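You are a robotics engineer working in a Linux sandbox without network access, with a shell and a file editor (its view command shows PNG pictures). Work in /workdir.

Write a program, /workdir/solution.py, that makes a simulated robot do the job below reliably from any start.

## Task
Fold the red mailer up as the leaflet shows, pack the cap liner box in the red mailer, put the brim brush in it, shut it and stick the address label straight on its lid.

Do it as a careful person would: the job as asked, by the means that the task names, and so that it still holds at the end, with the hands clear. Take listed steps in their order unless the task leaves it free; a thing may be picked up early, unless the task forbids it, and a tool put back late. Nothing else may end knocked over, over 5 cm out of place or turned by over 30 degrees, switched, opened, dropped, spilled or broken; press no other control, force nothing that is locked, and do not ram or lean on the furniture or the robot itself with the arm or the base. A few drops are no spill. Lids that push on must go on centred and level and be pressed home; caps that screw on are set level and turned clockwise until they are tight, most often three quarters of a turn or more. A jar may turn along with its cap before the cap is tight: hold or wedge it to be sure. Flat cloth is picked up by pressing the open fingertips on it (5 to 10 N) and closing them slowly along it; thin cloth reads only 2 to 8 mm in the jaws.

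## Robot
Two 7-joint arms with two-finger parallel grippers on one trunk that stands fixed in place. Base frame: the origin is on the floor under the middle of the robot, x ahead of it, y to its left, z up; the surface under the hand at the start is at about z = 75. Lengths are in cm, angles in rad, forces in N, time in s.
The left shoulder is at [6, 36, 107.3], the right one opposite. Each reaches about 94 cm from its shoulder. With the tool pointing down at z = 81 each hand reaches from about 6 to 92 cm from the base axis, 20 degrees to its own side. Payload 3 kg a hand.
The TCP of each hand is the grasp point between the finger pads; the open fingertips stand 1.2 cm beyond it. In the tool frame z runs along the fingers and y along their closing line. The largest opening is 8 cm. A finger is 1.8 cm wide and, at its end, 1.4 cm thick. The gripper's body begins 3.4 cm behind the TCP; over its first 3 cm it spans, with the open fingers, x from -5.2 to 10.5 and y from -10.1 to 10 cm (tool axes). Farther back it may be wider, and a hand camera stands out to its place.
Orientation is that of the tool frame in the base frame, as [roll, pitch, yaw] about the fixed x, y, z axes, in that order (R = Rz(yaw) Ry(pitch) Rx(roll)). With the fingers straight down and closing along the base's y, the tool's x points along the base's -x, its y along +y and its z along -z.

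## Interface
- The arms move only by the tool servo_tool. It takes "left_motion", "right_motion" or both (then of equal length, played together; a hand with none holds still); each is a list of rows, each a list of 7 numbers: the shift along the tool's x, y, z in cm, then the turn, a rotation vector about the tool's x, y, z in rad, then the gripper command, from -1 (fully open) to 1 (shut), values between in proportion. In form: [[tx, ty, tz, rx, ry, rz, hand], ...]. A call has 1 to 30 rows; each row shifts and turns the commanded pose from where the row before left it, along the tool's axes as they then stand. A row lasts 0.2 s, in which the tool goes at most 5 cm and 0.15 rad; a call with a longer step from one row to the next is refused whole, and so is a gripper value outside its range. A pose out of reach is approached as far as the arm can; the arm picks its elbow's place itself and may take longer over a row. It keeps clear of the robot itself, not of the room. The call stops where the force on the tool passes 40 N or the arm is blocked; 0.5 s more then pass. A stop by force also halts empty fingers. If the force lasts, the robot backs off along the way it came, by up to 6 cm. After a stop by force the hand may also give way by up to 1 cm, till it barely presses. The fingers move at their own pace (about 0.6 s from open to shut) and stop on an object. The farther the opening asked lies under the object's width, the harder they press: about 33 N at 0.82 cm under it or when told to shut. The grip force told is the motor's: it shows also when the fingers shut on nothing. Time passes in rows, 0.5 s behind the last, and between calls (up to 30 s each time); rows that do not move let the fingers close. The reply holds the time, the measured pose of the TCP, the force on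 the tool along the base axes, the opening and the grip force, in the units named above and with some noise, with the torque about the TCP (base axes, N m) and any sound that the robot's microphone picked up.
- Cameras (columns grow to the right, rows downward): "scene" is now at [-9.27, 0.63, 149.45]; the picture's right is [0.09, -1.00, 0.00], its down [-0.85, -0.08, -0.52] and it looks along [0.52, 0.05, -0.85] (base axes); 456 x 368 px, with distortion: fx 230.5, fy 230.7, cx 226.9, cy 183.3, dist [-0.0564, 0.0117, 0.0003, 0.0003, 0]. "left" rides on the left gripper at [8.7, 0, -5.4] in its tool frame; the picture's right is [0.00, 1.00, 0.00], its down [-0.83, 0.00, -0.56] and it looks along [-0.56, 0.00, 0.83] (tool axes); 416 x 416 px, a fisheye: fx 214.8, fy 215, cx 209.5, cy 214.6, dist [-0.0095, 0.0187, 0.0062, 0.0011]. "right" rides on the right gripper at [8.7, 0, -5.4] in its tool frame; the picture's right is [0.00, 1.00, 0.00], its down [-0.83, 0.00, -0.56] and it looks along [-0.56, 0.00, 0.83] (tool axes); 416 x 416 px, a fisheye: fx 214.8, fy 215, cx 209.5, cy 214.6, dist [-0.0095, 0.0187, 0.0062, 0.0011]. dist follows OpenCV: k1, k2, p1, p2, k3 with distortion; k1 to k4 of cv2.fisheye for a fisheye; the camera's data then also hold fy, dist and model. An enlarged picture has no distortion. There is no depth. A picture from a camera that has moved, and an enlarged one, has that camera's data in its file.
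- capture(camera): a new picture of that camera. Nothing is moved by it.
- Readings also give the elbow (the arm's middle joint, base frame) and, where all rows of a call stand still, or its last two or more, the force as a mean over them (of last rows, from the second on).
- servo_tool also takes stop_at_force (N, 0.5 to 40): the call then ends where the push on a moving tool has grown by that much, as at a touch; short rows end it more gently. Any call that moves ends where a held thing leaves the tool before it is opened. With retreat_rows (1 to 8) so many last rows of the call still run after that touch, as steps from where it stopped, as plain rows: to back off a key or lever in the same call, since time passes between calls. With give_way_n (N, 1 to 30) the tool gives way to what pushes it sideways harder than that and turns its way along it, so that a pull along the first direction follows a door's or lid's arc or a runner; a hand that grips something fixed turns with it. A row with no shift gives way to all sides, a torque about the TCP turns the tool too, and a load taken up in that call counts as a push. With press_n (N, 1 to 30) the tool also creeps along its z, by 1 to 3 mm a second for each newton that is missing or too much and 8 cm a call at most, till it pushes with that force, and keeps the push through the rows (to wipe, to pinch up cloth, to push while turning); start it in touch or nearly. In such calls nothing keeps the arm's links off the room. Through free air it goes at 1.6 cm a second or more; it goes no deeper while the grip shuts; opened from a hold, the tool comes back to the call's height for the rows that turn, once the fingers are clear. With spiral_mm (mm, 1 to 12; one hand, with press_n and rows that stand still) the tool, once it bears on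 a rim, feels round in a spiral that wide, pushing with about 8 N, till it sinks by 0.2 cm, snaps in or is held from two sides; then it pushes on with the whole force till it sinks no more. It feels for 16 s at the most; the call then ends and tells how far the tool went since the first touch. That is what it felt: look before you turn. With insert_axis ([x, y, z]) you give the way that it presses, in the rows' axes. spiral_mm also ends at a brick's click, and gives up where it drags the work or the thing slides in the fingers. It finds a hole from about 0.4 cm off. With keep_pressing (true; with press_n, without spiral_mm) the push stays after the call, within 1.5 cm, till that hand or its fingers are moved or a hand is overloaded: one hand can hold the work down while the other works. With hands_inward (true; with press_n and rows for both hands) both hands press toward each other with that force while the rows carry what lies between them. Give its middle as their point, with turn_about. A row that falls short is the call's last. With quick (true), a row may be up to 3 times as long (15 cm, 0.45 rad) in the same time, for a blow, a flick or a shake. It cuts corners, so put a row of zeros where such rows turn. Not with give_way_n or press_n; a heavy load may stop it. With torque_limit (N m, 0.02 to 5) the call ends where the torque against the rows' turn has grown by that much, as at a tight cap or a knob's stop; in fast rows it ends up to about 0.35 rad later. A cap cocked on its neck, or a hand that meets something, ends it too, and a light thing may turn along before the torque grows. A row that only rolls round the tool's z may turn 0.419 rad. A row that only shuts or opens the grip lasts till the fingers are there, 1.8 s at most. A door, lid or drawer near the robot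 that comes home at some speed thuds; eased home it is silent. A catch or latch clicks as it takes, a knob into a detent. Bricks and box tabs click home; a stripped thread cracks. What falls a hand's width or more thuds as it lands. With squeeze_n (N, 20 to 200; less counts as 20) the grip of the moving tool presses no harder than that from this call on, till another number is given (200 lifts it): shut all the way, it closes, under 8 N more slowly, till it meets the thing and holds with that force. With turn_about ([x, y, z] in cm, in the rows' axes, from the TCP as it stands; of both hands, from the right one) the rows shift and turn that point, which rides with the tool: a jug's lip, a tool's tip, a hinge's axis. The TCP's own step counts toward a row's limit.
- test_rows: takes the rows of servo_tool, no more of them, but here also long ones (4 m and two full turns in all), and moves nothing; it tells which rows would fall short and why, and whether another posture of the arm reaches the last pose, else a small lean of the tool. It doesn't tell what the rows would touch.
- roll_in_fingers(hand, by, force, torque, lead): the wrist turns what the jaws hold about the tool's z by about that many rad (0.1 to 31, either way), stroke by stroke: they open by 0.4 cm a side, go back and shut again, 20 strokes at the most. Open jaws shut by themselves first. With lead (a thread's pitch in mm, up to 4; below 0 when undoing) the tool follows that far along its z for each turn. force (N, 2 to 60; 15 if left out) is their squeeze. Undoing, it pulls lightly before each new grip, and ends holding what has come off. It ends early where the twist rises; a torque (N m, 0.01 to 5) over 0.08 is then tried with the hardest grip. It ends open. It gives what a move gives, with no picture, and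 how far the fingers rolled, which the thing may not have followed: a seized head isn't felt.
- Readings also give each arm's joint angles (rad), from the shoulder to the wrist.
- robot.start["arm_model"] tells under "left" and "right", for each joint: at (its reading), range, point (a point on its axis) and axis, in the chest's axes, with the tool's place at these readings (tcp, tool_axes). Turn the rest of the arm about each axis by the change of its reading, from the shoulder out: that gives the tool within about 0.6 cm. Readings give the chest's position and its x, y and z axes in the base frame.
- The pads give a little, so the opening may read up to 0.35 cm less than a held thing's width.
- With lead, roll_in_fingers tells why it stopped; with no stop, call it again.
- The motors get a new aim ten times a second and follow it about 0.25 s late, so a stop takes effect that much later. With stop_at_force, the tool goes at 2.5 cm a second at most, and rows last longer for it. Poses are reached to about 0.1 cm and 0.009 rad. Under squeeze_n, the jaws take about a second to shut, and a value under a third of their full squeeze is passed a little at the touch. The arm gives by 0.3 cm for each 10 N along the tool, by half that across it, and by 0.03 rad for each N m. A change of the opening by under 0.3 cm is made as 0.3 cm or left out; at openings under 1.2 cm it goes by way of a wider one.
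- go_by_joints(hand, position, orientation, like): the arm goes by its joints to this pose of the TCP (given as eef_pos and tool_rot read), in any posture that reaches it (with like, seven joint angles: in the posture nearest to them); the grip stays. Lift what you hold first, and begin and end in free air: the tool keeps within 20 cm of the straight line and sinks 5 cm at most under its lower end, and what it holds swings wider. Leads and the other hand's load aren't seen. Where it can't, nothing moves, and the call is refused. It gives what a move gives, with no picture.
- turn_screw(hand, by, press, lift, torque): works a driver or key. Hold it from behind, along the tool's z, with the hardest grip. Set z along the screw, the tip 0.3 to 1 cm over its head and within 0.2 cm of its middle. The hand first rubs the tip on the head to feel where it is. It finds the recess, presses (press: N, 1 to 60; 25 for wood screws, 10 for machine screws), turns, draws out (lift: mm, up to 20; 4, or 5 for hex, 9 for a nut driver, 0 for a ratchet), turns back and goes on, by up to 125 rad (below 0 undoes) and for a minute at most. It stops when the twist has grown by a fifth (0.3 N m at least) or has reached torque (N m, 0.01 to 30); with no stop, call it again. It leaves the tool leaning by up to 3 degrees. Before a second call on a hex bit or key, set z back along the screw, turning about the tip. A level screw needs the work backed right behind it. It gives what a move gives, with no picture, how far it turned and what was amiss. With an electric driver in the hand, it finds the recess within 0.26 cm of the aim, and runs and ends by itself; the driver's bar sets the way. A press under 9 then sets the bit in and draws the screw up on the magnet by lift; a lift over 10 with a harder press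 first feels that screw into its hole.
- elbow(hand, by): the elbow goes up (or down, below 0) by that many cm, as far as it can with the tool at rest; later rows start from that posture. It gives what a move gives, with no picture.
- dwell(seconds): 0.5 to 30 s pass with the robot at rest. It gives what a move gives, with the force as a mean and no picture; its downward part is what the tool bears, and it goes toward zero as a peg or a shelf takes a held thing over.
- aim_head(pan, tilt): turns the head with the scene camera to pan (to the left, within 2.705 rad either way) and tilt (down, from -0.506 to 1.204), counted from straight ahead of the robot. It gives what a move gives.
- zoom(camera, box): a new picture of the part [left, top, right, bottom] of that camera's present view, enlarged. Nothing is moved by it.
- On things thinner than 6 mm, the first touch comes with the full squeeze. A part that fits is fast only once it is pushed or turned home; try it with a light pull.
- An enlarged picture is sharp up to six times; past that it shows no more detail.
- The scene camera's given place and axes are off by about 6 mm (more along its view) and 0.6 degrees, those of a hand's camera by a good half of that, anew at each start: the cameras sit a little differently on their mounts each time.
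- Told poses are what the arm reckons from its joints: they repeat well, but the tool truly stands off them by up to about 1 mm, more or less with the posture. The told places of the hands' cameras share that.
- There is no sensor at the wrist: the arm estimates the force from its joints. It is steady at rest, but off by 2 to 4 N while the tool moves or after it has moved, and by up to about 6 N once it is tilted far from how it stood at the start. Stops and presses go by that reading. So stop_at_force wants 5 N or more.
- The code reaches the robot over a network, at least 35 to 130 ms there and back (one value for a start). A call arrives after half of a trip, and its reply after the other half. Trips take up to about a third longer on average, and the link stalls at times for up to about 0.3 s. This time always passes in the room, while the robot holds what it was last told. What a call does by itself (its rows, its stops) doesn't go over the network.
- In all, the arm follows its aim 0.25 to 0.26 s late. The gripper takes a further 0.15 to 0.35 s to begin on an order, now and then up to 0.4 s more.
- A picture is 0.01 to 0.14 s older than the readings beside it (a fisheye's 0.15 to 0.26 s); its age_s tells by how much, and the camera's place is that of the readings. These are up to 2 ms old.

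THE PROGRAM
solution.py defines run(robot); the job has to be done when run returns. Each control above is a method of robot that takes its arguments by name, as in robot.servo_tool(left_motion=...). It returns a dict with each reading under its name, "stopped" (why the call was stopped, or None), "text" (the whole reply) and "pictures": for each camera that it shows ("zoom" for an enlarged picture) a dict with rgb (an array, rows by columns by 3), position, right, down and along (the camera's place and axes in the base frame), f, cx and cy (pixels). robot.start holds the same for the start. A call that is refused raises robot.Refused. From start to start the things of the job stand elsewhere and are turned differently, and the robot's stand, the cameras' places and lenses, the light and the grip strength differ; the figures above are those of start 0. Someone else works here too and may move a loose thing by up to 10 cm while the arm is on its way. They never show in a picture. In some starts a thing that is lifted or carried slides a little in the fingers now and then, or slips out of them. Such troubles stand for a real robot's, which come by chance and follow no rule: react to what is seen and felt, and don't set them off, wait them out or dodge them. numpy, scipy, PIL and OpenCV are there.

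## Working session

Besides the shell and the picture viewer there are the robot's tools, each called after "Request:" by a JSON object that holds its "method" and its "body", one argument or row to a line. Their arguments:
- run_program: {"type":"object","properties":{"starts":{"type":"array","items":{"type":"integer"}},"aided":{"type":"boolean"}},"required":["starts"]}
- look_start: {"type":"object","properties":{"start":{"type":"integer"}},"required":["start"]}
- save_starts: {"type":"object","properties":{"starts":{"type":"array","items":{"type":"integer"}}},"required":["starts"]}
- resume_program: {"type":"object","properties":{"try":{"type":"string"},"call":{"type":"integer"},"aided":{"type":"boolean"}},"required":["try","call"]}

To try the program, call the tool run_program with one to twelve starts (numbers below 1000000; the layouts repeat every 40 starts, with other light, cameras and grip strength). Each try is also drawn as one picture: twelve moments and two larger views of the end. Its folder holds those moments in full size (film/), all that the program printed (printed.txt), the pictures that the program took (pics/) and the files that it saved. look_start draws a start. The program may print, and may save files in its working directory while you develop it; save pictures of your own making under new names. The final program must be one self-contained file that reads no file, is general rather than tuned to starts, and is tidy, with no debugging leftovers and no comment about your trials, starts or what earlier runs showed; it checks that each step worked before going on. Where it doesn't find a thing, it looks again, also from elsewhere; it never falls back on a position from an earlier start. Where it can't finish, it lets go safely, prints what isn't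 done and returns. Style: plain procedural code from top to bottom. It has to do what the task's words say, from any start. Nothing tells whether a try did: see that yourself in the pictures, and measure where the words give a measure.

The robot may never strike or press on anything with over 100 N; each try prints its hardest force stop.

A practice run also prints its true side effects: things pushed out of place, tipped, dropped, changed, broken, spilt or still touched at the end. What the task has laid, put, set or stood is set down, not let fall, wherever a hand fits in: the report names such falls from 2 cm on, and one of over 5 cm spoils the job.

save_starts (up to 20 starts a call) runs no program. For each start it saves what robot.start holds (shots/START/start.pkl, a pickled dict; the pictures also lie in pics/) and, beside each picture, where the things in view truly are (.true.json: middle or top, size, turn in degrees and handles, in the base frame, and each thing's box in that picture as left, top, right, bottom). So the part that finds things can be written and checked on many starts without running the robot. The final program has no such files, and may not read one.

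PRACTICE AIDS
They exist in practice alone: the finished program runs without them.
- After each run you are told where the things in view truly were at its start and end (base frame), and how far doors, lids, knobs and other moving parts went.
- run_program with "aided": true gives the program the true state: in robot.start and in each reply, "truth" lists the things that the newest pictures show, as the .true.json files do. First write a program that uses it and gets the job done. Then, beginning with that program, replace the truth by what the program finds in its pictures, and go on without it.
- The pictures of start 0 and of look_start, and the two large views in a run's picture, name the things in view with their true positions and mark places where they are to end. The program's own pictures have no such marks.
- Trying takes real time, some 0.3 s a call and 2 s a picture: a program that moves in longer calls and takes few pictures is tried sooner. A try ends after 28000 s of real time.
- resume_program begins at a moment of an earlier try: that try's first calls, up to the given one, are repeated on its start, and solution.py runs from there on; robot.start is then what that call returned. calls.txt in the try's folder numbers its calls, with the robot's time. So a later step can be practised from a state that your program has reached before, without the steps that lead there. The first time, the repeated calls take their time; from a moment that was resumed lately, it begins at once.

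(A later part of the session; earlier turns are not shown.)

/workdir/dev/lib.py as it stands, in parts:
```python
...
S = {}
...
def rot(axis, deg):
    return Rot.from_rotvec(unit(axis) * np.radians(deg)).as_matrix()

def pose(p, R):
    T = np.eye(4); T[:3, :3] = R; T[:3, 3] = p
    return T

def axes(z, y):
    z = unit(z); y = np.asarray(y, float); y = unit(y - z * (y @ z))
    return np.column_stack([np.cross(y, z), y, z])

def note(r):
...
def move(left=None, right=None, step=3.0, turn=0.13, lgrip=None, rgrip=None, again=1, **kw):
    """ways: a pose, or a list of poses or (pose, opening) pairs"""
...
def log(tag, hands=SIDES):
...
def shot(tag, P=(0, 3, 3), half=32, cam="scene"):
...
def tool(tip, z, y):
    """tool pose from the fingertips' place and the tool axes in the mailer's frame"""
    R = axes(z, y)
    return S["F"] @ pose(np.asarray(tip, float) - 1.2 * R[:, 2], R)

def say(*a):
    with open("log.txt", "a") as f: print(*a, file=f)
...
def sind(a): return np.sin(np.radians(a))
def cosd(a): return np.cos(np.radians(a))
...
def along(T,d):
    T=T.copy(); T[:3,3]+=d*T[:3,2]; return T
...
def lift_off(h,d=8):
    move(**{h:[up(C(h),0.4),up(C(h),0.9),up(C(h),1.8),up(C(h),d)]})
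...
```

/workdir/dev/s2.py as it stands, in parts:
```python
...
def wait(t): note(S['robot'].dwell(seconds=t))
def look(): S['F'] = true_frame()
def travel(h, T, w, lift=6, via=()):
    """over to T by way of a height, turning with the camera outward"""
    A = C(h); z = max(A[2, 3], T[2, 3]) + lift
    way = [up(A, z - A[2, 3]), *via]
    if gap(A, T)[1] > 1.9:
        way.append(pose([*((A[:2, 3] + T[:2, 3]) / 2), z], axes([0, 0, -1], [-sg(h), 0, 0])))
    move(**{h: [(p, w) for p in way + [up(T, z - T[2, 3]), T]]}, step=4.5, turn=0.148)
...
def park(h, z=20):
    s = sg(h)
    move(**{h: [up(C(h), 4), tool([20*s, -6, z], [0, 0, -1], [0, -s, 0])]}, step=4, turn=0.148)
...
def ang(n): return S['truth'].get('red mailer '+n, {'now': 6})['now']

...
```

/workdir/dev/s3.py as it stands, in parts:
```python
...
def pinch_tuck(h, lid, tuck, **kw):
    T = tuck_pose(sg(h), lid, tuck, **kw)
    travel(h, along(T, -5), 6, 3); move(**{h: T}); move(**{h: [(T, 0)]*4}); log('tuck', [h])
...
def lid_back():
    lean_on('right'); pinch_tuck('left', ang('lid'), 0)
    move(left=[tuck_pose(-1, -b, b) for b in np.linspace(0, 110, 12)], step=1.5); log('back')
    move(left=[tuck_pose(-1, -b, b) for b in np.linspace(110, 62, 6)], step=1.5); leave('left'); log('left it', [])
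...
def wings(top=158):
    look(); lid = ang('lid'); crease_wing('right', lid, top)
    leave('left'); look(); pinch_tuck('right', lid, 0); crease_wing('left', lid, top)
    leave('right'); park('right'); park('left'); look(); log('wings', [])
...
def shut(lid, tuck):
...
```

```bash
cd /workdir/dev; cat >> s3.py <<'EOF'
def thing(name):
    t = S['truth'][name]; F = pose([*t['centre'][:2], t['foot_top_z'][0]], rot([0, 0, 1], t['yaw']))
    return F if F[1, 0] < 0 else F @ pose([0, 0, 0], rot([0, 0, 1], 180))
def pack(name, width, end, slant, tilt, off, z0):
    G = thing(name); F = S['F']
    R = rot([1, 0, 0], tilt) @ axes([-sind(slant), 0, -cosd(slant)], [0, -1, 0]); w = width + 2.0
    z = 0.25 + (w/2 + 1.35)*sind(tilt) + 0.9*sind(slant)
    T = G @ pose(np.array([end, -off, max(z, 0.7)]) - 1.2*R[:, 2], R)
    travel('right', along(T, -9), w, 2); move(right=T, step=1.5); log('at', ['right'])
    r = move(right=[(T, 0)]*6, squeeze_n=20); say('grip', r['right_width'], r['right_gripper_force'], S['truth'].get(name))
    move(right=along(T, -9), step=2); say(S['truth'].get(name))
    P = lambda d: along(tool([end, 0.35, z0], [0, sind(7), -cosd(7)], [0, -1, 0]), -d)
    travel('right', P(8), 0, 1); shot('over', (0, 0, 5), 24); move(right=P(0), step=1); log('down', ['right']); say(S['truth'].get(name)); shot('in', (0, 0, 5), 24); say(S['truth'].get(name))
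    move(right=[(P(0), width + 0.6)]*4); move(right=P(9), step=1.5); log('out', ['right']); shot('out', cam='right', half=0); say(S['truth'].get(name))
EOF
cat > e14.py <<'EOF'
def main():
    S['edge']=35; S['bl']=-1.9
    look(); pinch_tuck('left', 1, 0); wings(); lid_back(); park('left'); lift_off('right'); look(); shot('back', (0, 5, 6)); say('T', S['last']['time'])
    pack('cap liner box', 4.5, 3.6, 20, 8, 0.5, 4.0); pack('brim brush', 3.2, 0, 0, 0, 0, 2.9)
    park('right'); look(); say('T', S['last']['time'])
    shut(ang('lid'), ang('tuck flap')); park('left'); shot('shut', (0, 0, 6), 24); lift_off('right'); park('right'); wait(10); shot('end', (0, 0, 6), 24)
EOF
./mk s2.py s3.py e14.py
```

```text
(no output)
```

Request:
{"method": "resume_program", "body": {
  "try": "058_start3",
  "call": 124,
  "aided": true
}}

```text
start 3: the program crashed; ended at 382 s after 39 calls; force stops 1, the hardest at 40 N; side effects: none; picture: runs/063_start3/film.png
truly, at the start (base frame, cm): red mailer middle [49.7, 20.3, 75.1], turned -111.0 degrees; cap liner box middle [52.3, -9.6, 76.6], turned -84.0 degrees; red mailer inside top [50.1, 20.2, 75.3], turned -111.0 degrees; brim brush middle [44.9, -10.5, 76.7], turned -84.0 degrees; address label middle [63.3, -8.4, 83.3], turned -84.0 degrees; red mailer left outer wall middle [53.9, 30.9, 75.1], turned to -0.0 degrees (shut 90.0, open 0.0); cap brush middle [65.9, -32.8, 76.6], turned -62.0 degrees; red mailer left wall top middle [55.2, 34.1, 75.1], turned to -0.0 degrees (shut 90.0, open 0.0); red mailer left back ear middle [60.7, 26.9, 75.1], turned to 0.0 degrees (shut 90.0, open 0.0); red mailer left front ear middle [46.2, 32.6, 75.1], turned to -0.0 degrees (shut 90.0, open 0.0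); red mailer left inner wall middle [56.4, 37.1, 75.1], turned to -0.0 degrees (shut 90.0, open 0.0); red mailer back wall middle [57.2, 17.4, 75.1], turned to -0.0 degrees (shut 90.0, open 0.0); label feeder middle [67.3, -8.0, 79.5], turned -84.0 degrees; red mailer front wall middle [42.4, 23.2, 75.1], turned to 0.0 degrees (shut 90.0, open 0.0); red mailer left lid wing middle [67.8, 23.3, 75.1], turned to 0.0 degrees (shut 90.0, open 0.0); parcel board middle [57.8, -9.0, 75.4], turned -84.0 degrees
truly, at the end (base frame, cm): red mailer middle [50.7, 26.3, 75.1], turned -90.0 degrees; cap liner box middle [52.9, -6.9, 76.6], turned -97.0 degrees; red mailer inside top [51.1, 26.3, 75.3], turned -90.0 degrees; brim brush middle [44.7, -6.7, 76.7], turned -91.0 degrees; address label middle [63.3, -6.9, 83.3], turned -91.0 degrees; red mailer right wall top middle [50.7, 18.3, 81.3], turned to 86.7 degrees (shut 90.0, open 0.0); red mailer right lid wing middle [58.5, 19.1, 85.6], turned to 91.0 degrees (shut 90.0, open 0.0); red mailer right inner wall middle [50.7, 18.7, 78.3], turned to 92.6 degrees (shut 90.0, open 0.0); red mailer right outer wall middle [50.7, 18.0, 78.2], turned to 89.5 degrees (shut 90.0, open 0.0); red mailer right front ear middle [47.9, 18.3, 78.1], turned to 89.4 degrees (shut 90.0, open 0.0); red mailer lid middle [59.7, 26.3, 83.7], turned to -58.7 degrees (shut 90.0, open 0.0); red mailer back wall middle [55.6, 26.3, 78.2], turned to 89.9 degrees (shut 90.0, open 0.0); red mailer front wall middle [45.8, 26.3, 78.2], turned to 89.5 degrees (shut 90.0, open 0.0); red mailer tuck flap middle [63.9, 26.3, 88.8], turned to 55.3 degrees (shut 90.0, open 0.0); red mailer left lid wing middle [58.6, 33.4, 85.6], turned to 91.6 degrees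 (shut 90.0, open 0.0); red mailer left wall top middle [50.8, 34.3, 81.3], turned to 84.0 degrees (shut 90.0, open 0.0)
truly, parts that move: red mailer left outer wall turns from 90 (shut) to 0 (open) degrees: -0 at the start, -0 to 89.6 on the way, 89.6 at the end; red mailer left wall top turns from 90 (shut) to 0 (open) degrees: -0 at the start, -0 to 84 on the way, 84 at the end; red mailer left back ear turns from 90 (shut) to 0 (open) degrees: 0 at the start, 0 to 0 on the way, 0 at the end; red mailer left front ear turns from 90 (shut) to 0 (open) degrees: -0 at the start, -0 to -0 on the way, -0 at the end; red mailer left inner wall turns from 90 (shut) to 0 (open) degrees: -0 at the start, -0 to 95.3 on the way, 95.3 at the end; red mailer back wall turns from 90 (shut) to 0 (open) degrees: -0 at the start, -0 to 89.9 on the way, 89.9 at the end; red mailer front wall turns from 90 (shut) to 0 (open) degrees: 0 at the start, 0 to 89.5 on the way, 89.5 at the end; red mailer left lid wing turns from 90 (shut) to 0 (open) degrees: 0 at the start, 0 to 158 on the way, 91.6 at the end
Traceback (most recent call last):
  File "solution.py", line 241, in run
    try: main()
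         ~~~~^^
  File "solution.py", line 525, in main
    look(); pinch_tuck('left', 1, 0); wings(); lid_back(); park('left'); lift_off('right'); look(); shot('back', (0, 5, 6)); say('T', S['last']['time'])
                                                                                                                                      ~~~~~~~~~^^^^^^^^
KeyError: 'time'
```

```bash
cd /workdir; ./lq | sed -E "s/'size': [^]]*\], //; s/, 'box': [^]]*\]//"
```

```text
/workdir/runs/063_start3
[tuck] t=304.0 L tip[-3.25, 4.93, 19.1] f[-0.2, 0.9, 0.0] w0.29 @[50.3, 26.3, 75.2] -90.0 t0 F=89 B=90 lid=1 tuck=-1
[w0] t=307.9 L tip[-3.26, 4.91, 19.1] f[-0.8, 1.3, -0.4] w0.29 R tip[13.34, 7.87, 14.99] f[-2.0, -1.2, -0.6] w0.0 @[50.4, 26.3, 75.2] -90.0 t0 B=90 lid=1 tuck=-1
  drift right [0.17, -0.18, 0.18] 0.008 f3 t=310.4
[w36] t=310.4 L tip[-3.11, 4.85, 19.07] f[0.6, -1.5, -0.1] w0.31 R tip[11.52, 4.08, 12.03] f[-1.8, 2.0, 0.6] w0.0 @[49.2, 26.4, 75.3] -92.0 t2 B=90 tuck=2 Rw=19
[w97] t=312.6 L tip[-3.22, 4.85, 19.1] f[-2.2, -0.1, 0.0] w0.29 R tip[8.0, 0.78, 11.67] f[1.3, -0.3, -1.1] w0.0 @[49.2, 26.4, 75.5] -91.0 t3 F=89 B=90 tuck=2 Rw=98
  drift right [-0.18, 0.14, -0.11] 0.007 f2 t=314.4
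[wing] t=314.4 L tip[-3.2, 4.92, 19.11] f[-1.3, 1.9, 1.1] w0.29 R tip[3.69, 2.46, 11.73] f[1.2, -1.8, -0.8] w0.0 @[50.6, 26.2, 75.2] -90.0 t0 F=89 B=90 lid=2 tuck=-1 Rw=157
[rel] t=321.8 @[50.5, 26.3, 75.2] -90.0 t0 B=90 lid=2 tuck=-1 Rw=91
  drift left [-0.12, 0.02, -0.12] 0.007 f1 t=323.0
[tuck] t=330.6 R tip[3.15, 4.95, 19.21] f[-0.8, -0.3, -0.8] w0.29 @[50.7, 26.2, 75.2] -90.0 t0 F=89 B=90 lid=1 tuck=-1 Rw=91
[w0] t=334.2 L tip[-13.17, 7.81, 14.91] f[0.8, 0.5, -0.4] w0.0 R tip[3.18, 4.94, 19.24] f[-1.4, -0.7, -0.3] w0.29 @[50.7, 26.2, 75.2] -90.0 t0 B=90 lid=1 tuck=-1 Rw=91
  stopped: stopped in row 9 (left hand): the force on the tool passed its limit at 40  336.4
[w36] t=337.6 L tip[-11.25, 3.96, 11.96] f[-0.7, 2.1, 1.7] w0.02 R tip[3.1, 4.82, 19.2] f[-1.6, -2.7, -0.4] w0.31 @[50.1, 26.1, 75.2] -88.0 t0 F=89 B=90 tuck=-0 Lw=25 Rw=91
[w97] t=339.6 L tip[-7.92, 0.83, 12.0] f[-2.2, 1.8, -0.7] w0.0 R tip[3.23, 4.93, 19.24] f[0.4, -0.9, -0.8] w0.3 @[49.5, 26.0, 75.4] -89.0 t3 F=89 B=90 tuck=2 Lw=96 Rw=91
  drift left [-0.0, -0.03, 0.2] 0.017 f1 t=341.4
[wing] t=341.4 L tip[-3.79, 2.64, 12.05] f[-0.8, 0.3, -0.3] w0.0 R tip[3.19, 4.99, 19.25] f[-0.4, -0.4, -0.5] w0.29 @[50.6, 26.2, 75.2] -90.0 t1 F=89 B=90 lid=1 Lw=158 Rw=91
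[rel] t=348.8 @[50.7, 26.2, 75.2] -90.0 t0 B=90 lid=1 tuck=-1 Lw=92 Rw=91
[wings] t=356.1 @[50.7, 26.2, 75.1] -90.0 t0 lid=1 tuck=-1 Lw=92 Rw=91
  drift right [-0.04, -0.09, 0.47] 0.008 f8 t=361.3
[hold] t=361.3 R tip[8.56, 0.26, 6.18] f[-1.1, -3.3, 7.5] w4.96 @[50.7, 26.3, 75.1] -90.0 t0 F=89 B=90 lid=1 tuck=-1 Lw=92 Rw=91
[tuck] t=366.7 L tip[-3.07, 4.89, 19.23] f[-0.3, 1.2, -0.2] w0.29 @[50.7, 26.3, 75.1] -90.0 t0 F=90 B=90 Lw=92 Rw=91
[back] t=371.9 L tip[-3.14, 13.91, 6.44] f[-1.4, 1.2, 2.5] w0.29 R tip[8.55, 0.3, 6.13] f[0.1, -3.1, 7.1] w4.96 @[50.7, 26.3, 75.1] -90.0 t0 F=90 B=89 lid=-110 tuck=109 Lw=92 Rw=91
[left it] t=376.9 @[50.7, 26.3, 75.1] -90.0 t0 F=90 B=90 lid=-59 tuck=55 Lw=92 Rw=91
  drift right [0.01, 0.0, -0.43] 0.006 f2 t=381.7
   shot back: @[50.7, 26.3, 75.1] -90.0 t0 F=90 B=90 lid=-59 tuck=55 Lw=92 Rw=91
163 381.9 s zoom
08:34:00
```

```bash
cd /workdir/dev; cat > e14.py <<'EOF'
def main():
    S['edge']=35; S['bl']=-1.9
    note(S['robot'].capture(camera='scene')); look()
    pack('cap liner box', 4.5, 3.6, 20, 8, 0.5, 4.0); pack('brim brush', 3.2, 0, 0, 0, 0, 2.9)
    park('right'); look(); log('packed', [])
    shut(ang('lid'), ang('tuck flap')); park('left'); shot('shut', (0, 0, 6), 24); lift_off('right'); park('right'); wait(10); shot('end', (0, 0, 6), 24)
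EOF
./mk s2.py s3.py e14.py
```

```text
(no output)
```

Request:
{"method": "resume_program", "body": {
  "try": "063_start3",
  "call": 162,
  "aided": true
}}

```text
start 3: the program crashed; ended at 445 s after 37 calls; force stops 1, the hardest at 40 N; side effects: parcel flap is still touched; parcel right side is still touched; parcel right roll is still touched; picture: runs/064_start3/film.png
truly, at the start (base frame, cm): red mailer middle [49.7, 20.3, 75.1], turned -111.0 degrees; cap liner box middle [52.3, -9.6, 76.6], turned -84.0 degrees; red mailer inside top [50.1, 20.2, 75.3], turned -111.0 degrees; brim brush middle [44.9, -10.5, 76.7], turned -84.0 degrees; address label middle [63.3, -8.4, 83.3], turned -84.0 degrees; red mailer left outer wall middle [53.9, 30.9, 75.1], turned to -0.0 degrees (shut 90.0, open 0.0); cap brush middle [65.9, -32.8, 76.6], turned -62.0 degrees; red mailer left wall top middle [55.2, 34.1, 75.1], turned to -0.0 degrees (shut 90.0, open 0.0); red mailer left back ear middle [60.7, 26.9, 75.1], turned to 0.0 degrees (shut 90.0, open 0.0); red mailer left front ear middle [46.2, 32.6, 75.1], turned to -0.0 degrees (shut 90.0, open 0.0); red mailer left inner wall middle [56.4, 37.1, 75.1], turned to -0.0 degrees (shut 90.0, open 0.0); red mailer back wall middle [57.2, 17.4, 75.1], turned to -0.0 degrees (shut 90.0, open 0.0); label feeder middle [67.3, -8.0, 79.5], turned -84.0 degrees; red mailer front wall middle [42.4, 23.2, 75.1], turned to 0.0 degrees (shut 90.0, open 0.0); red mailer left lid wing middle [67.8, 23.3, 75.1], turned to 0.0 degrees (shut 90.0, open 0.0); parcel board middle [57.8, -9.0, 75.4], turned -84.0 degrees
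truly, at the end (base frame, cm): red mailer middle [50.7, 26.5, 75.1], turned -90.0 degrees; cap liner box middle [51.2, 25.9, 76.1], turned -92.0 degrees; red mailer inside top [51.1, 26.5, 75.3], turned -90.0 degrees; brim brush middle [51.1, 26.3, 77.9], turned -90.0 degrees; address label middle [63.3, -6.9, 83.3], turned -91.0 degrees; red mailer right wall top middle [50.7, 18.5, 81.3], turned to 86.7 degrees (shut 90.0, open 0.0); red mailer right lid wing middle [51.3, 19.4, 84.1], turned to 91.0 degrees (shut 90.0, open 0.0); red mailer tuck flap middle [48.1, 26.5, 88.7], turned to 72.4 degrees (shut 90.0, open 0.0); red mailer right outer wall middle [50.7, 18.2, 78.2], turned to 90.0 degrees (shut 90.0, open 0.0); red mailer right inner wall middle [50.7, 18.9, 78.3], turned to 92.6 degrees (shut 90.0, open 0.0); red mailer lid middle [53.2, 26.5, 85.3], turned to 31.0 degrees (shut 90.0, open 0.0); red mailer right front ear middle [47.9, 18.5, 78.1], turned to 89.5 degrees (shut 90.0, open 0.0); red mailer left lid wing middle [51.3, 33.6, 84.1], turned to 91.6 degrees (shut 90.0, open 0.0); red mailer back wall middle [55.6, 26.5, 78.2], turned to 90.2 degrees (shut 90.0, open 0.0); red mailer front wall middle [45.8, 26.5, 78.2], turned to 89.5 degrees (shut 90.0, open 0.0); red mailer left wall top middle [50.8, 34.5, 81.3], turned to 84.0 degrees (shut 90.0, open 0.0)
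truly, parts that move: red mailer left outer wall turns from 90 (shut) to 0 (open) degrees: -0 at the start, -0 to 89.6 on the way, 89.6 at the end; red mailer left wall top turns from 90 (shut) to 0 (open) degrees: -0 at the start, -0 to 84 on the way, 84 at the end; red mailer left back ear turns from 90 (shut) to 0 (open) degrees: 0 at the start, 0 to 89.4 on the way, 89.4 at the end; red mailer left front ear turns from 90 (shut) to 0 (open) degrees: -0 at the start, -0 to 89.4 on the way, 89.4 at the end; red mailer left inner wall turns from 90 (shut) to 0 (open) degrees: -0 at the start, -0 to 95.3 on the way, 95.3 at the end; red mailer back wall turns from 90 (shut) to 0 (open) degrees: -0 at the start, -0 to 90.7 on the way, 90.2 at the end; red mailer front wall turns from 90 (shut) to 0 (open) degrees: 0 at the start, 0 to 89.5 on the way, 89.5 at the end; red mailer left lid wing turns from 90 (shut) to 0 (open) degrees: 0 at the start, 0 to 158 on the way, 91.6 at the end
Traceback (most recent call last):
  File "solution.py", line 241, in run
    try: main()
         ~~~~^^
  File "solution.py", line 528, in main
    shut(ang('lid'), ang('tuck flap')); park('left'); shot('shut', (0, 0, 6), 24); lift_off('right'); park('right'); wait(10); shot('end', (0, 0, 6), 24)
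    ~~~~^^^^^^^^^^^^^^^^^^^^^^^^^^^^^^
  File "solution.py", line 507, in shut
    move(left=[on_top(92, 4.7, 0, 7.5, 0.3)], step=0.2); log('press')
    ~~~~^^^^^^^^^^^^^^^^^^^^^^^^^^^^^^^^^^^^^^^^^^^^^^^
  File "solution.py", line 83, in move
    r = note(S["robot"].servo_tool(**args, **kw))
             ~~~~~~~~~~~~~~~~~~~~~^^^^^^^^^^^^^^
Refused: row 1 steps farther than a row can; nothing moved
```

```bash
cd /workdir; ./lq | sed -E "s/'size': [^]]*\], //; s/, 'box': [^]]*\]//"
```

```text
/workdir/runs/064_start3
[at] t=386.3 R tip[36.76, 1.22, 1.99] f[-0.4, -0.2, 0.0] w6.46 @[50.7, 26.3, 75.1] -90.0 t0 F=90 B=90 lid=-59 tuck=55 Lw=92
grip 4.35 20.6 {'name': 'cap liner box', 'centre': [52.4, -6.7, 76.8], 'yaw': -97.0, 'tilt': 4, 'foot_top_z': [75.8, 77.8]}
{'name': 'cap liner box', 'centre': [50.9, -9.6, 85.2], 'yaw': -97.0, 'tilt': 4, 'foot_top_z': [84.2, 86.2]}
   shot over: @[50.7, 26.3, 75.1] -90.0 t0 F=90 B=90 lid=-59 tuck=55 Lw=92 Rw=91
[down] t=395.5 R tip[3.6, 0.46, 4.11] f[0.5, -0.1, 2.8] w4.36 @[50.8, 26.5, 75.1] -90.0 t0 F=90 B=90 lid=-59 Rw=91
{'name': 'cap liner box', 'centre': [51.3, 26.2, 77.8], 'yaw': -92.0, 'tilt': 18, 'foot_top_z': [75.3, 80.4]}
   shot in: @[50.8, 26.5, 75.1] -90.0 t0 F=90 B=90 lid=-59 Rw=91
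{'name': 'cap liner box', 'centre': [51.3, 26.2, 77.8], 'yaw': -92.0, 'tilt': 18, 'foot_top_z': [75.3, 80.4]}
[out] t=399.2 R tip[3.67, -0.75, 12.91] f[-0.8, 0.2, 0.2] w5.05 @[50.7, 26.5, 75.1] -90.0 t0 F=90 B=90 lid=-59 tuck=55 Lw=92 Rw=91
   shot out: @[50.7, 26.5, 75.1] -90.0 t0 F=90 B=90 lid=-59 tuck=55 Lw=92 Rw=91
{'name': 'cap liner box', 'centre': [51.1, 25.8, 76.1], 'yaw': -92.0, 'tilt': 0, 'foot_top_z': [75.3, 77.0]}
[at] t=403.5 R tip[33.02, -6.03, 1.51] f[-0.1, -0.2, 0.2] w5.05 @[50.7, 26.5, 75.1] -90.0 t0 Lw=92
grip 3.1 20.9 {'name': 'brim brush', 'centre': [44.7, -6.7, 76.7], 'yaw': -91.0, 'tilt': 0, 'foot_top_z': [75.8, 77.6]}
{'name': 'brim brush', 'centre': [44.7, -6.8, 85.7], 'yaw': -91.0, 'tilt': 0, 'foot_top_z': [84.8, 86.6]}
   shot over: @[50.7, 26.5, 75.1] -90.0 t0 F=90 B=90 lid=-59 Lw=92 Rw=91
[down] t=412.0 R tip[0.0, 0.37, 2.91] f[-1.2, -0.2, 0.9] w3.1 @[50.7, 26.5, 75.2] -90.0 t0 F=90 B=90
{'name': 'brim brush', 'centre': [51.0, 26.3, 78.1], 'yaw': -90.0, 'tilt': 7, 'foot_top_z': [77.0, 79.2]}
   shot in: @[50.7, 26.5, 75.2] -90.0 t0 F=90 B=90
{'name': 'brim brush', 'centre': [51.1, 26.3, 78.1], 'yaw': -90.0, 'tilt': 7, 'foot_top_z': [77.0, 79.2]}
[out] t=415.6 R tip[0.0, -0.71, 11.8] f[0.1, 0.7, -0.4] w3.8 @[50.7, 26.5, 75.1] -90.0 t0 F=90 B=90 lid=-59 Lw=92 Rw=91
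   shot out: @[50.7, 26.5, 75.1] -90.0 t0 F=90 B=90 lid=-59 Lw=92 Rw=91
{'name': 'brim brush', 'centre': [51.1, 26.3, 77.9], 'yaw': -90.0, 'tilt': 0, 'foot_top_z': [77.0, 78.8]}
[packed] t=417.7 @[50.7, 26.5, 75.1] -90.0 t0 Lw=92 Rw=91
  drift right [0.05, 0.02, 0.58] 0.005 f11 t=422.8
[hold] t=422.8 R tip[8.45, 0.35, 6.29] f[-0.5, -2.9, 10.2] w5.0 @[50.7, 26.5, 75.1] -90.0 t0 F=90 B=90 lid=-59 tuck=55 Rw=91
[l-35] t=429.0 L tip[-0.06, 10.12, 16.55] f[2.1, 1.7, 0.1] w2.96 R tip[8.47, 0.37, 6.24] f[-0.8, -1.5, 10.7] w4.99 @[50.7, 26.5, 75.1] -90.0 t0 F=90 B=90 lid=-34 tuck=77 Lw=92 Rw=91
[l8] t=431.2 L tip[-0.07, 2.92, 14.79] f[-1.1, 0.5, 2.5] w5.07 R tip[8.49, 0.37, 6.23] f[-0.8, -1.3, 10.3] w4.99 @[50.7, 26.5, 75.1] -90.0 t0 F=90 B=91 lid=9 tuck=86 Lw=92 Rw=91
  !! left hand out of reach, approached as far as the arm can row 3 (row 3: the arm would meet the other arm; short by 0.8 cm and 0.035 rad)
  drift left [2.49, 0.12, 3.57] 0.316 f4 t=432.7
[l45] t=432.7 L tip[-0.12, 1.23, 13.86] f[-1.2, -0.3, 3.5] w3.98 R tip[8.49, 0.37, 6.23] f[-0.8, -1.3, 10.6] w4.99  <left hand out of reach, approached as far as the arm can: row 3 (row 3: the arm would meet the other arm; short by 0.8 cm and 0.035 rad)>@[50.7, 26.5, 75.1] -90.0 t0 F=90 B=90 lid=18 tuck=96 Lw=92 Rw=91
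  !! left hand out of reach, approached as far as the arm can row 1 (row 1: the arm would meet the other arm; short by 0.7 cm and 0.052 rad)
  drift left [3.28, 0.12, 6.04] 0.440 f4 t=433.5
[l65] t=433.5 L tip[-0.11, 1.23, 13.86] f[-2.0, -0.3, 3.7] w3.98 R tip[8.48, 0.37, 6.23] f[-0.8, -1.2, 10.6] w4.99  <left hand out of reach, approached as far as the arm can: row 1 (row 1: the arm would meet the other arm; short by 0.7 cm and 0.052 rad)>@[50.7, 26.5, 75.1] -90.0 t0 F=90 B=90 lid=18 tuck=96 Lw=92 Rw=91
  !! left hand out of reach, approached as far as the arm can row 2 (row 2: the arm would meet the other arm; short by 0.7 cm and 0.035 rad)
  drift left [4.32, 0.04, 5.88] 0.232 f4 t=436.0
[l74] t=436.0 L tip[-0.04, 0.87, 13.33] f[0.5, -0.4, 4.1] w5.32 R tip[8.49, 0.37, 6.23] f[-0.8, -1.9, 11.2] w4.99  <left hand out of reach, approached as far as the arm can: row 2 (row 2: the arm would meet the other arm; short by 0.7 cm and 0.035 rad)>@[50.7, 26.5, 75.1] -90.0 t0 F=90 B=90 lid=25 tuck=89 Lw=92 Rw=91
  !! left hand out of reach, approached as far as the arm can row 6 (row 6: the arm would meet the other arm; short by 0.3 cm and 0.0 rad)
  drift left [4.46, 0.05, 6.75] 0.147 f3 t=437.8
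[l90] t=437.8 L tip[-0.05, 0.84, 13.24] f[-0.5, 0.5, 2.6] w7.53 R tip[8.49, 0.37, 6.23] f[-0.9, -1.8, 10.9] w4.99  <left hand out of reach, approached as far as the arm can: row 6 (row 6: the arm would meet the other arm; short by 0.3 cm and 0.0 rad)>@[50.7, 26.5, 75.1] -90.0 t0 F=90 B=90 lid=31 tuck=72 Lw=92 Rw=91
  drift left [3.12, 0.03, 5.03] 0.102 f3 t=444.4
198 444.4 s servo_tool
08:41:16
```

```bash
cd /workdir/dev; cat geo.py; grep -h "meet the other" /workdir/runs/*/log.txt /workdir/runs/*/printed.txt 2>/dev/null | cut -c1-230 | head -20
```

```text
from lib import *
import pickle
AM=pickle.load(open('/workdir/shots/0/start.pkl','rb'))['arm_model']
CH=np.array([0,0,107.3])
def rodr(a,t):
    K=np.array([[0,-a[2],a[1]],[a[2],0,-a[0]],[-a[1],a[0],0]]); return np.eye(3)+np.sin(t)*K+(1-np.cos(t))*K@K
def fk(h,q):
    m=AM[h]; R=np.eye(3); t=np.zeros(3); P=[];A=[]
    for i in range(7):
        a=unit(m['axis'][i]); p=np.array(m['point'][i])+CH
        P.append(R@p+t); A.append(R@a)
        Q=rodr(a,q[i]-m['at'][i]); t=t+R@(p-Q@p); R=R@Q
    Ra=np.array(m['tool_axes']).T
    return pose(R@(np.array(m['tcp'])+CH)+t,R@Ra),np.array(P),np.array(A)
def ik(h,T,q0=None,it=120):
    m=AM[h]; lim=np.array(m['range']); q=np.array(m['at'] if q0 is None else q0,float)
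    for k in range(it):
        X,P,A=fk(h,q)
        e=np.r_[(T[:3,3]-X[:3,3])/50,Rot.from_matrix(T[:3,:3]@X[:3,:3].T).as_rotvec()]
        if np.linalg.norm(e)<2e-4: break
        J=np.vstack([np.cross(A,X[:3,3]-P).T/50,A.T]); n=np.linalg.norm(e)
        if n>0.15: e*=0.15/n
        free=np.ones(7)
        for _ in range(2):
            Jf=J*free; dq=Jf.T@np.linalg.solve(Jf@Jf.T+1e-4*np.eye(6),e)
            bad=((q+dq<lim[:,0])|(q+dq>lim[:,1]))
            if not bad.any(): break
            free[bad]=0
        q=np.clip(q+dq,lim[:,0],lim[:,1])
    X=fk(h,q)[0]
    return q,gap(X,T)
def spheres(h,q,w):
    """hand, wrist and forearm as spheres: (centre, radius, part)"""
    T,P,A=fk(h,q); out=[]
    def tl(p,r,n): out.append((*(T@[*p,1])[:3],r,n))
    for s in (-1,1):
        for x in (-0.3,0.3):
            for z,y in ((0.55,0.7),(-0.2,0.7),(-1.2,1.3),(-2.2,1.9),(-3,1.9)): tl((x,s*(w/2+y),z),0.68,0)
    for y in np.linspace(-8.6,8.6,9):
        for x in (-0.5,0.5): tl((x,y,-5.0),1.6,1)
        for x in (-1,1): tl((x,y*0.95,-7.2),2.1,1); tl((x,y*0.9,-9.0),2.1,1)
    tl((9.4,0,-6.4),2.1,2)
    for s in np.linspace(0,1,4): tl((3+5*s,0,-10+2.5*s),0.8,2)
    for z in (-12.5,-14.5): tl((0,0,z),4.5,3)
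    sg=1
    tl((0,6.3,-12.5),2.2,3); tl((-3.6,0,-6.8),2.0,2)
    for z,r in ((-18,4.8),(-21,5),(-25,4.4)): tl((0,0,z),r,4)
    W=P[5]; a6=A[5]*(1 if h=='right' else -1); a5=unit(P[3]-W)
    mid=(T@[0,0,-20.7,1])[:3]
    out.append((*((W+mid)/2),5.2,4))
    for s,r in ((0,5.2),(4,5),(9,4.8)): out.append((*(W+a6*s),r,5))
    for s in (6,12,18): out.append((*(W+a5*s+a6*8),4.2,5))
    for s in (22,28,34): out.append((*(W+a5*s+a6*1),6,5))
    return np.array(out)
def apart(a,b):
    d=np.linalg.norm(a[:,None,:3]-b[None,:,:3],axis=2)-a[:,None,3]-b[None,:,3]
    i,j=np.unravel_index(d.argmin(),d.shape); return d[i,j],int(a[i,4]),int(b[j,4])
  !! right hand out of reach, approached as far as the arm can row 14 (row 14: the arm would meet the other arm; short by 1.0 cm and 0.07 rad)
[swing] t=40.5 L tip[-4.97, 16.68, 0.56] f[0.1, -2.8, 19.3] w6.03 R tip[4.42, 0.55, 12.9] f[-0.2, -4.7, 1.1] w0.28  <right hand out of reach, approached as far as the arm can: row 14 (row 14: the arm would meet the other arm; shor
  !! right hand out of reach, approached as far as the arm can row 1 (row 1: the arm would meet the other arm; short by 1.5 cm and 0.105 rad)
[swung] t=41.2  <right hand out of reach, approached as far as the arm can: row 1 (row 1: the arm would meet the other arm; short by 1.5 cm and 0.105 rad)>@[50.6, 13.7, 79.4] -90.0 t58 F=32 B=57 lid=1 Lw=1 LFe=1 LBe=1
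  !! right hand out of reach, approached as far as the arm can row 9 (row 9: the arm would meet the other arm; short by 1.4 cm and 0.105 rad)
[raised] t=367.4 R tip[9.61, -1.6, 11.12] f[1.6, 0.1, -0.6] w5.13  <right hand out of reach, approached as far as the arm can: row 9 (row 9: the arm would meet the other arm; short by 1.4 cm and 0.105 rad)>@[51.4, 22.6, 75.2] -90.
  !! right hand out of reach, approached as far as the arm can row 2 (row 2: the arm would meet the other arm; short by 0.5 cm and 0.105 rad)
[rest] t=369.2  <right hand out of reach, approached as far as the arm can: row 2 (row 2: the arm would meet the other arm; short by 0.5 cm and 0.105 rad)>@[51.4, 22.7, 75.2] -90.0 t0 F=88 B=88 lid=6 tuck=1 Rw=-0 RFe=76 RBe=72 Ro=
  !! right hand out of reach, approached as far as the arm can row 7 (row 7: the arm would meet the other arm; short by 1.0 cm and 0.0 rad)
  !! right hand out of reach, approached as far as the arm can row 1 (row 1: the arm would meet the other arm; short by 4.0 cm and 0.0 rad)
  !! right hand out of reach, approached as far as the arm can row 1 (row 1: the arm would meet the other arm; short by 0.3 cm and 0.035 rad)
  !! left hand out of reach, approached as far as the arm can row 3 (row 3: the arm would meet the other arm; short by 0.8 cm and 0.035 rad)
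[l45] t=432.7 L tip[-0.12, 1.23, 13.86] f[-1.2, -0.3, 3.5] w3.98 R tip[8.49, 0.37, 6.23] f[-0.8, -1.3, 10.6] w4.99  <left hand out of reach, approached as far as the arm can: row 3 (row 3: the arm would meet the other arm; short b
  !! left hand out of reach, approached as far as the arm can row 1 (row 1: the arm would meet the other arm; short by 0.7 cm and 0.052 rad)
[l65] t=433.5 L tip[-0.11, 1.23, 13.86] f[-2.0, -0.3, 3.7] w3.98 R tip[8.48, 0.37, 6.23] f[-0.8, -1.2, 10.6] w4.99  <left hand out of reach, approached as far as the arm can: row 1 (row 1: the arm would meet the other arm; short b
  !! left hand out of reach, approached as far as the arm can row 2 (row 2: the arm would meet the other arm; short by 0.7 cm and 0.035 rad)
[l74] t=436.0 L tip[-0.04, 0.87, 13.33] f[0.5, -0.4, 4.1] w5.32 R tip[8.49, 0.37, 6.23] f[-0.8, -1.9, 11.2] w4.99  <left hand out of reach, approached as far as the arm can: row 2 (row 2: the arm would meet the other arm; short by
  !! left hand out of reach, approached as far as the arm can row 6 (row 6: the arm would meet the other arm; short by 0.3 cm and 0.0 rad)
[l90] t=437.8 L tip[-0.05, 0.84, 13.24] f[-0.5, 0.5, 2.6] w7.53 R tip[8.49, 0.37, 6.23] f[-0.9, -1.8, 10.9] w4.99  <left hand out of reach, approached as far as the arm can: row 6 (row 6: the arm would meet the other arm; short by
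```

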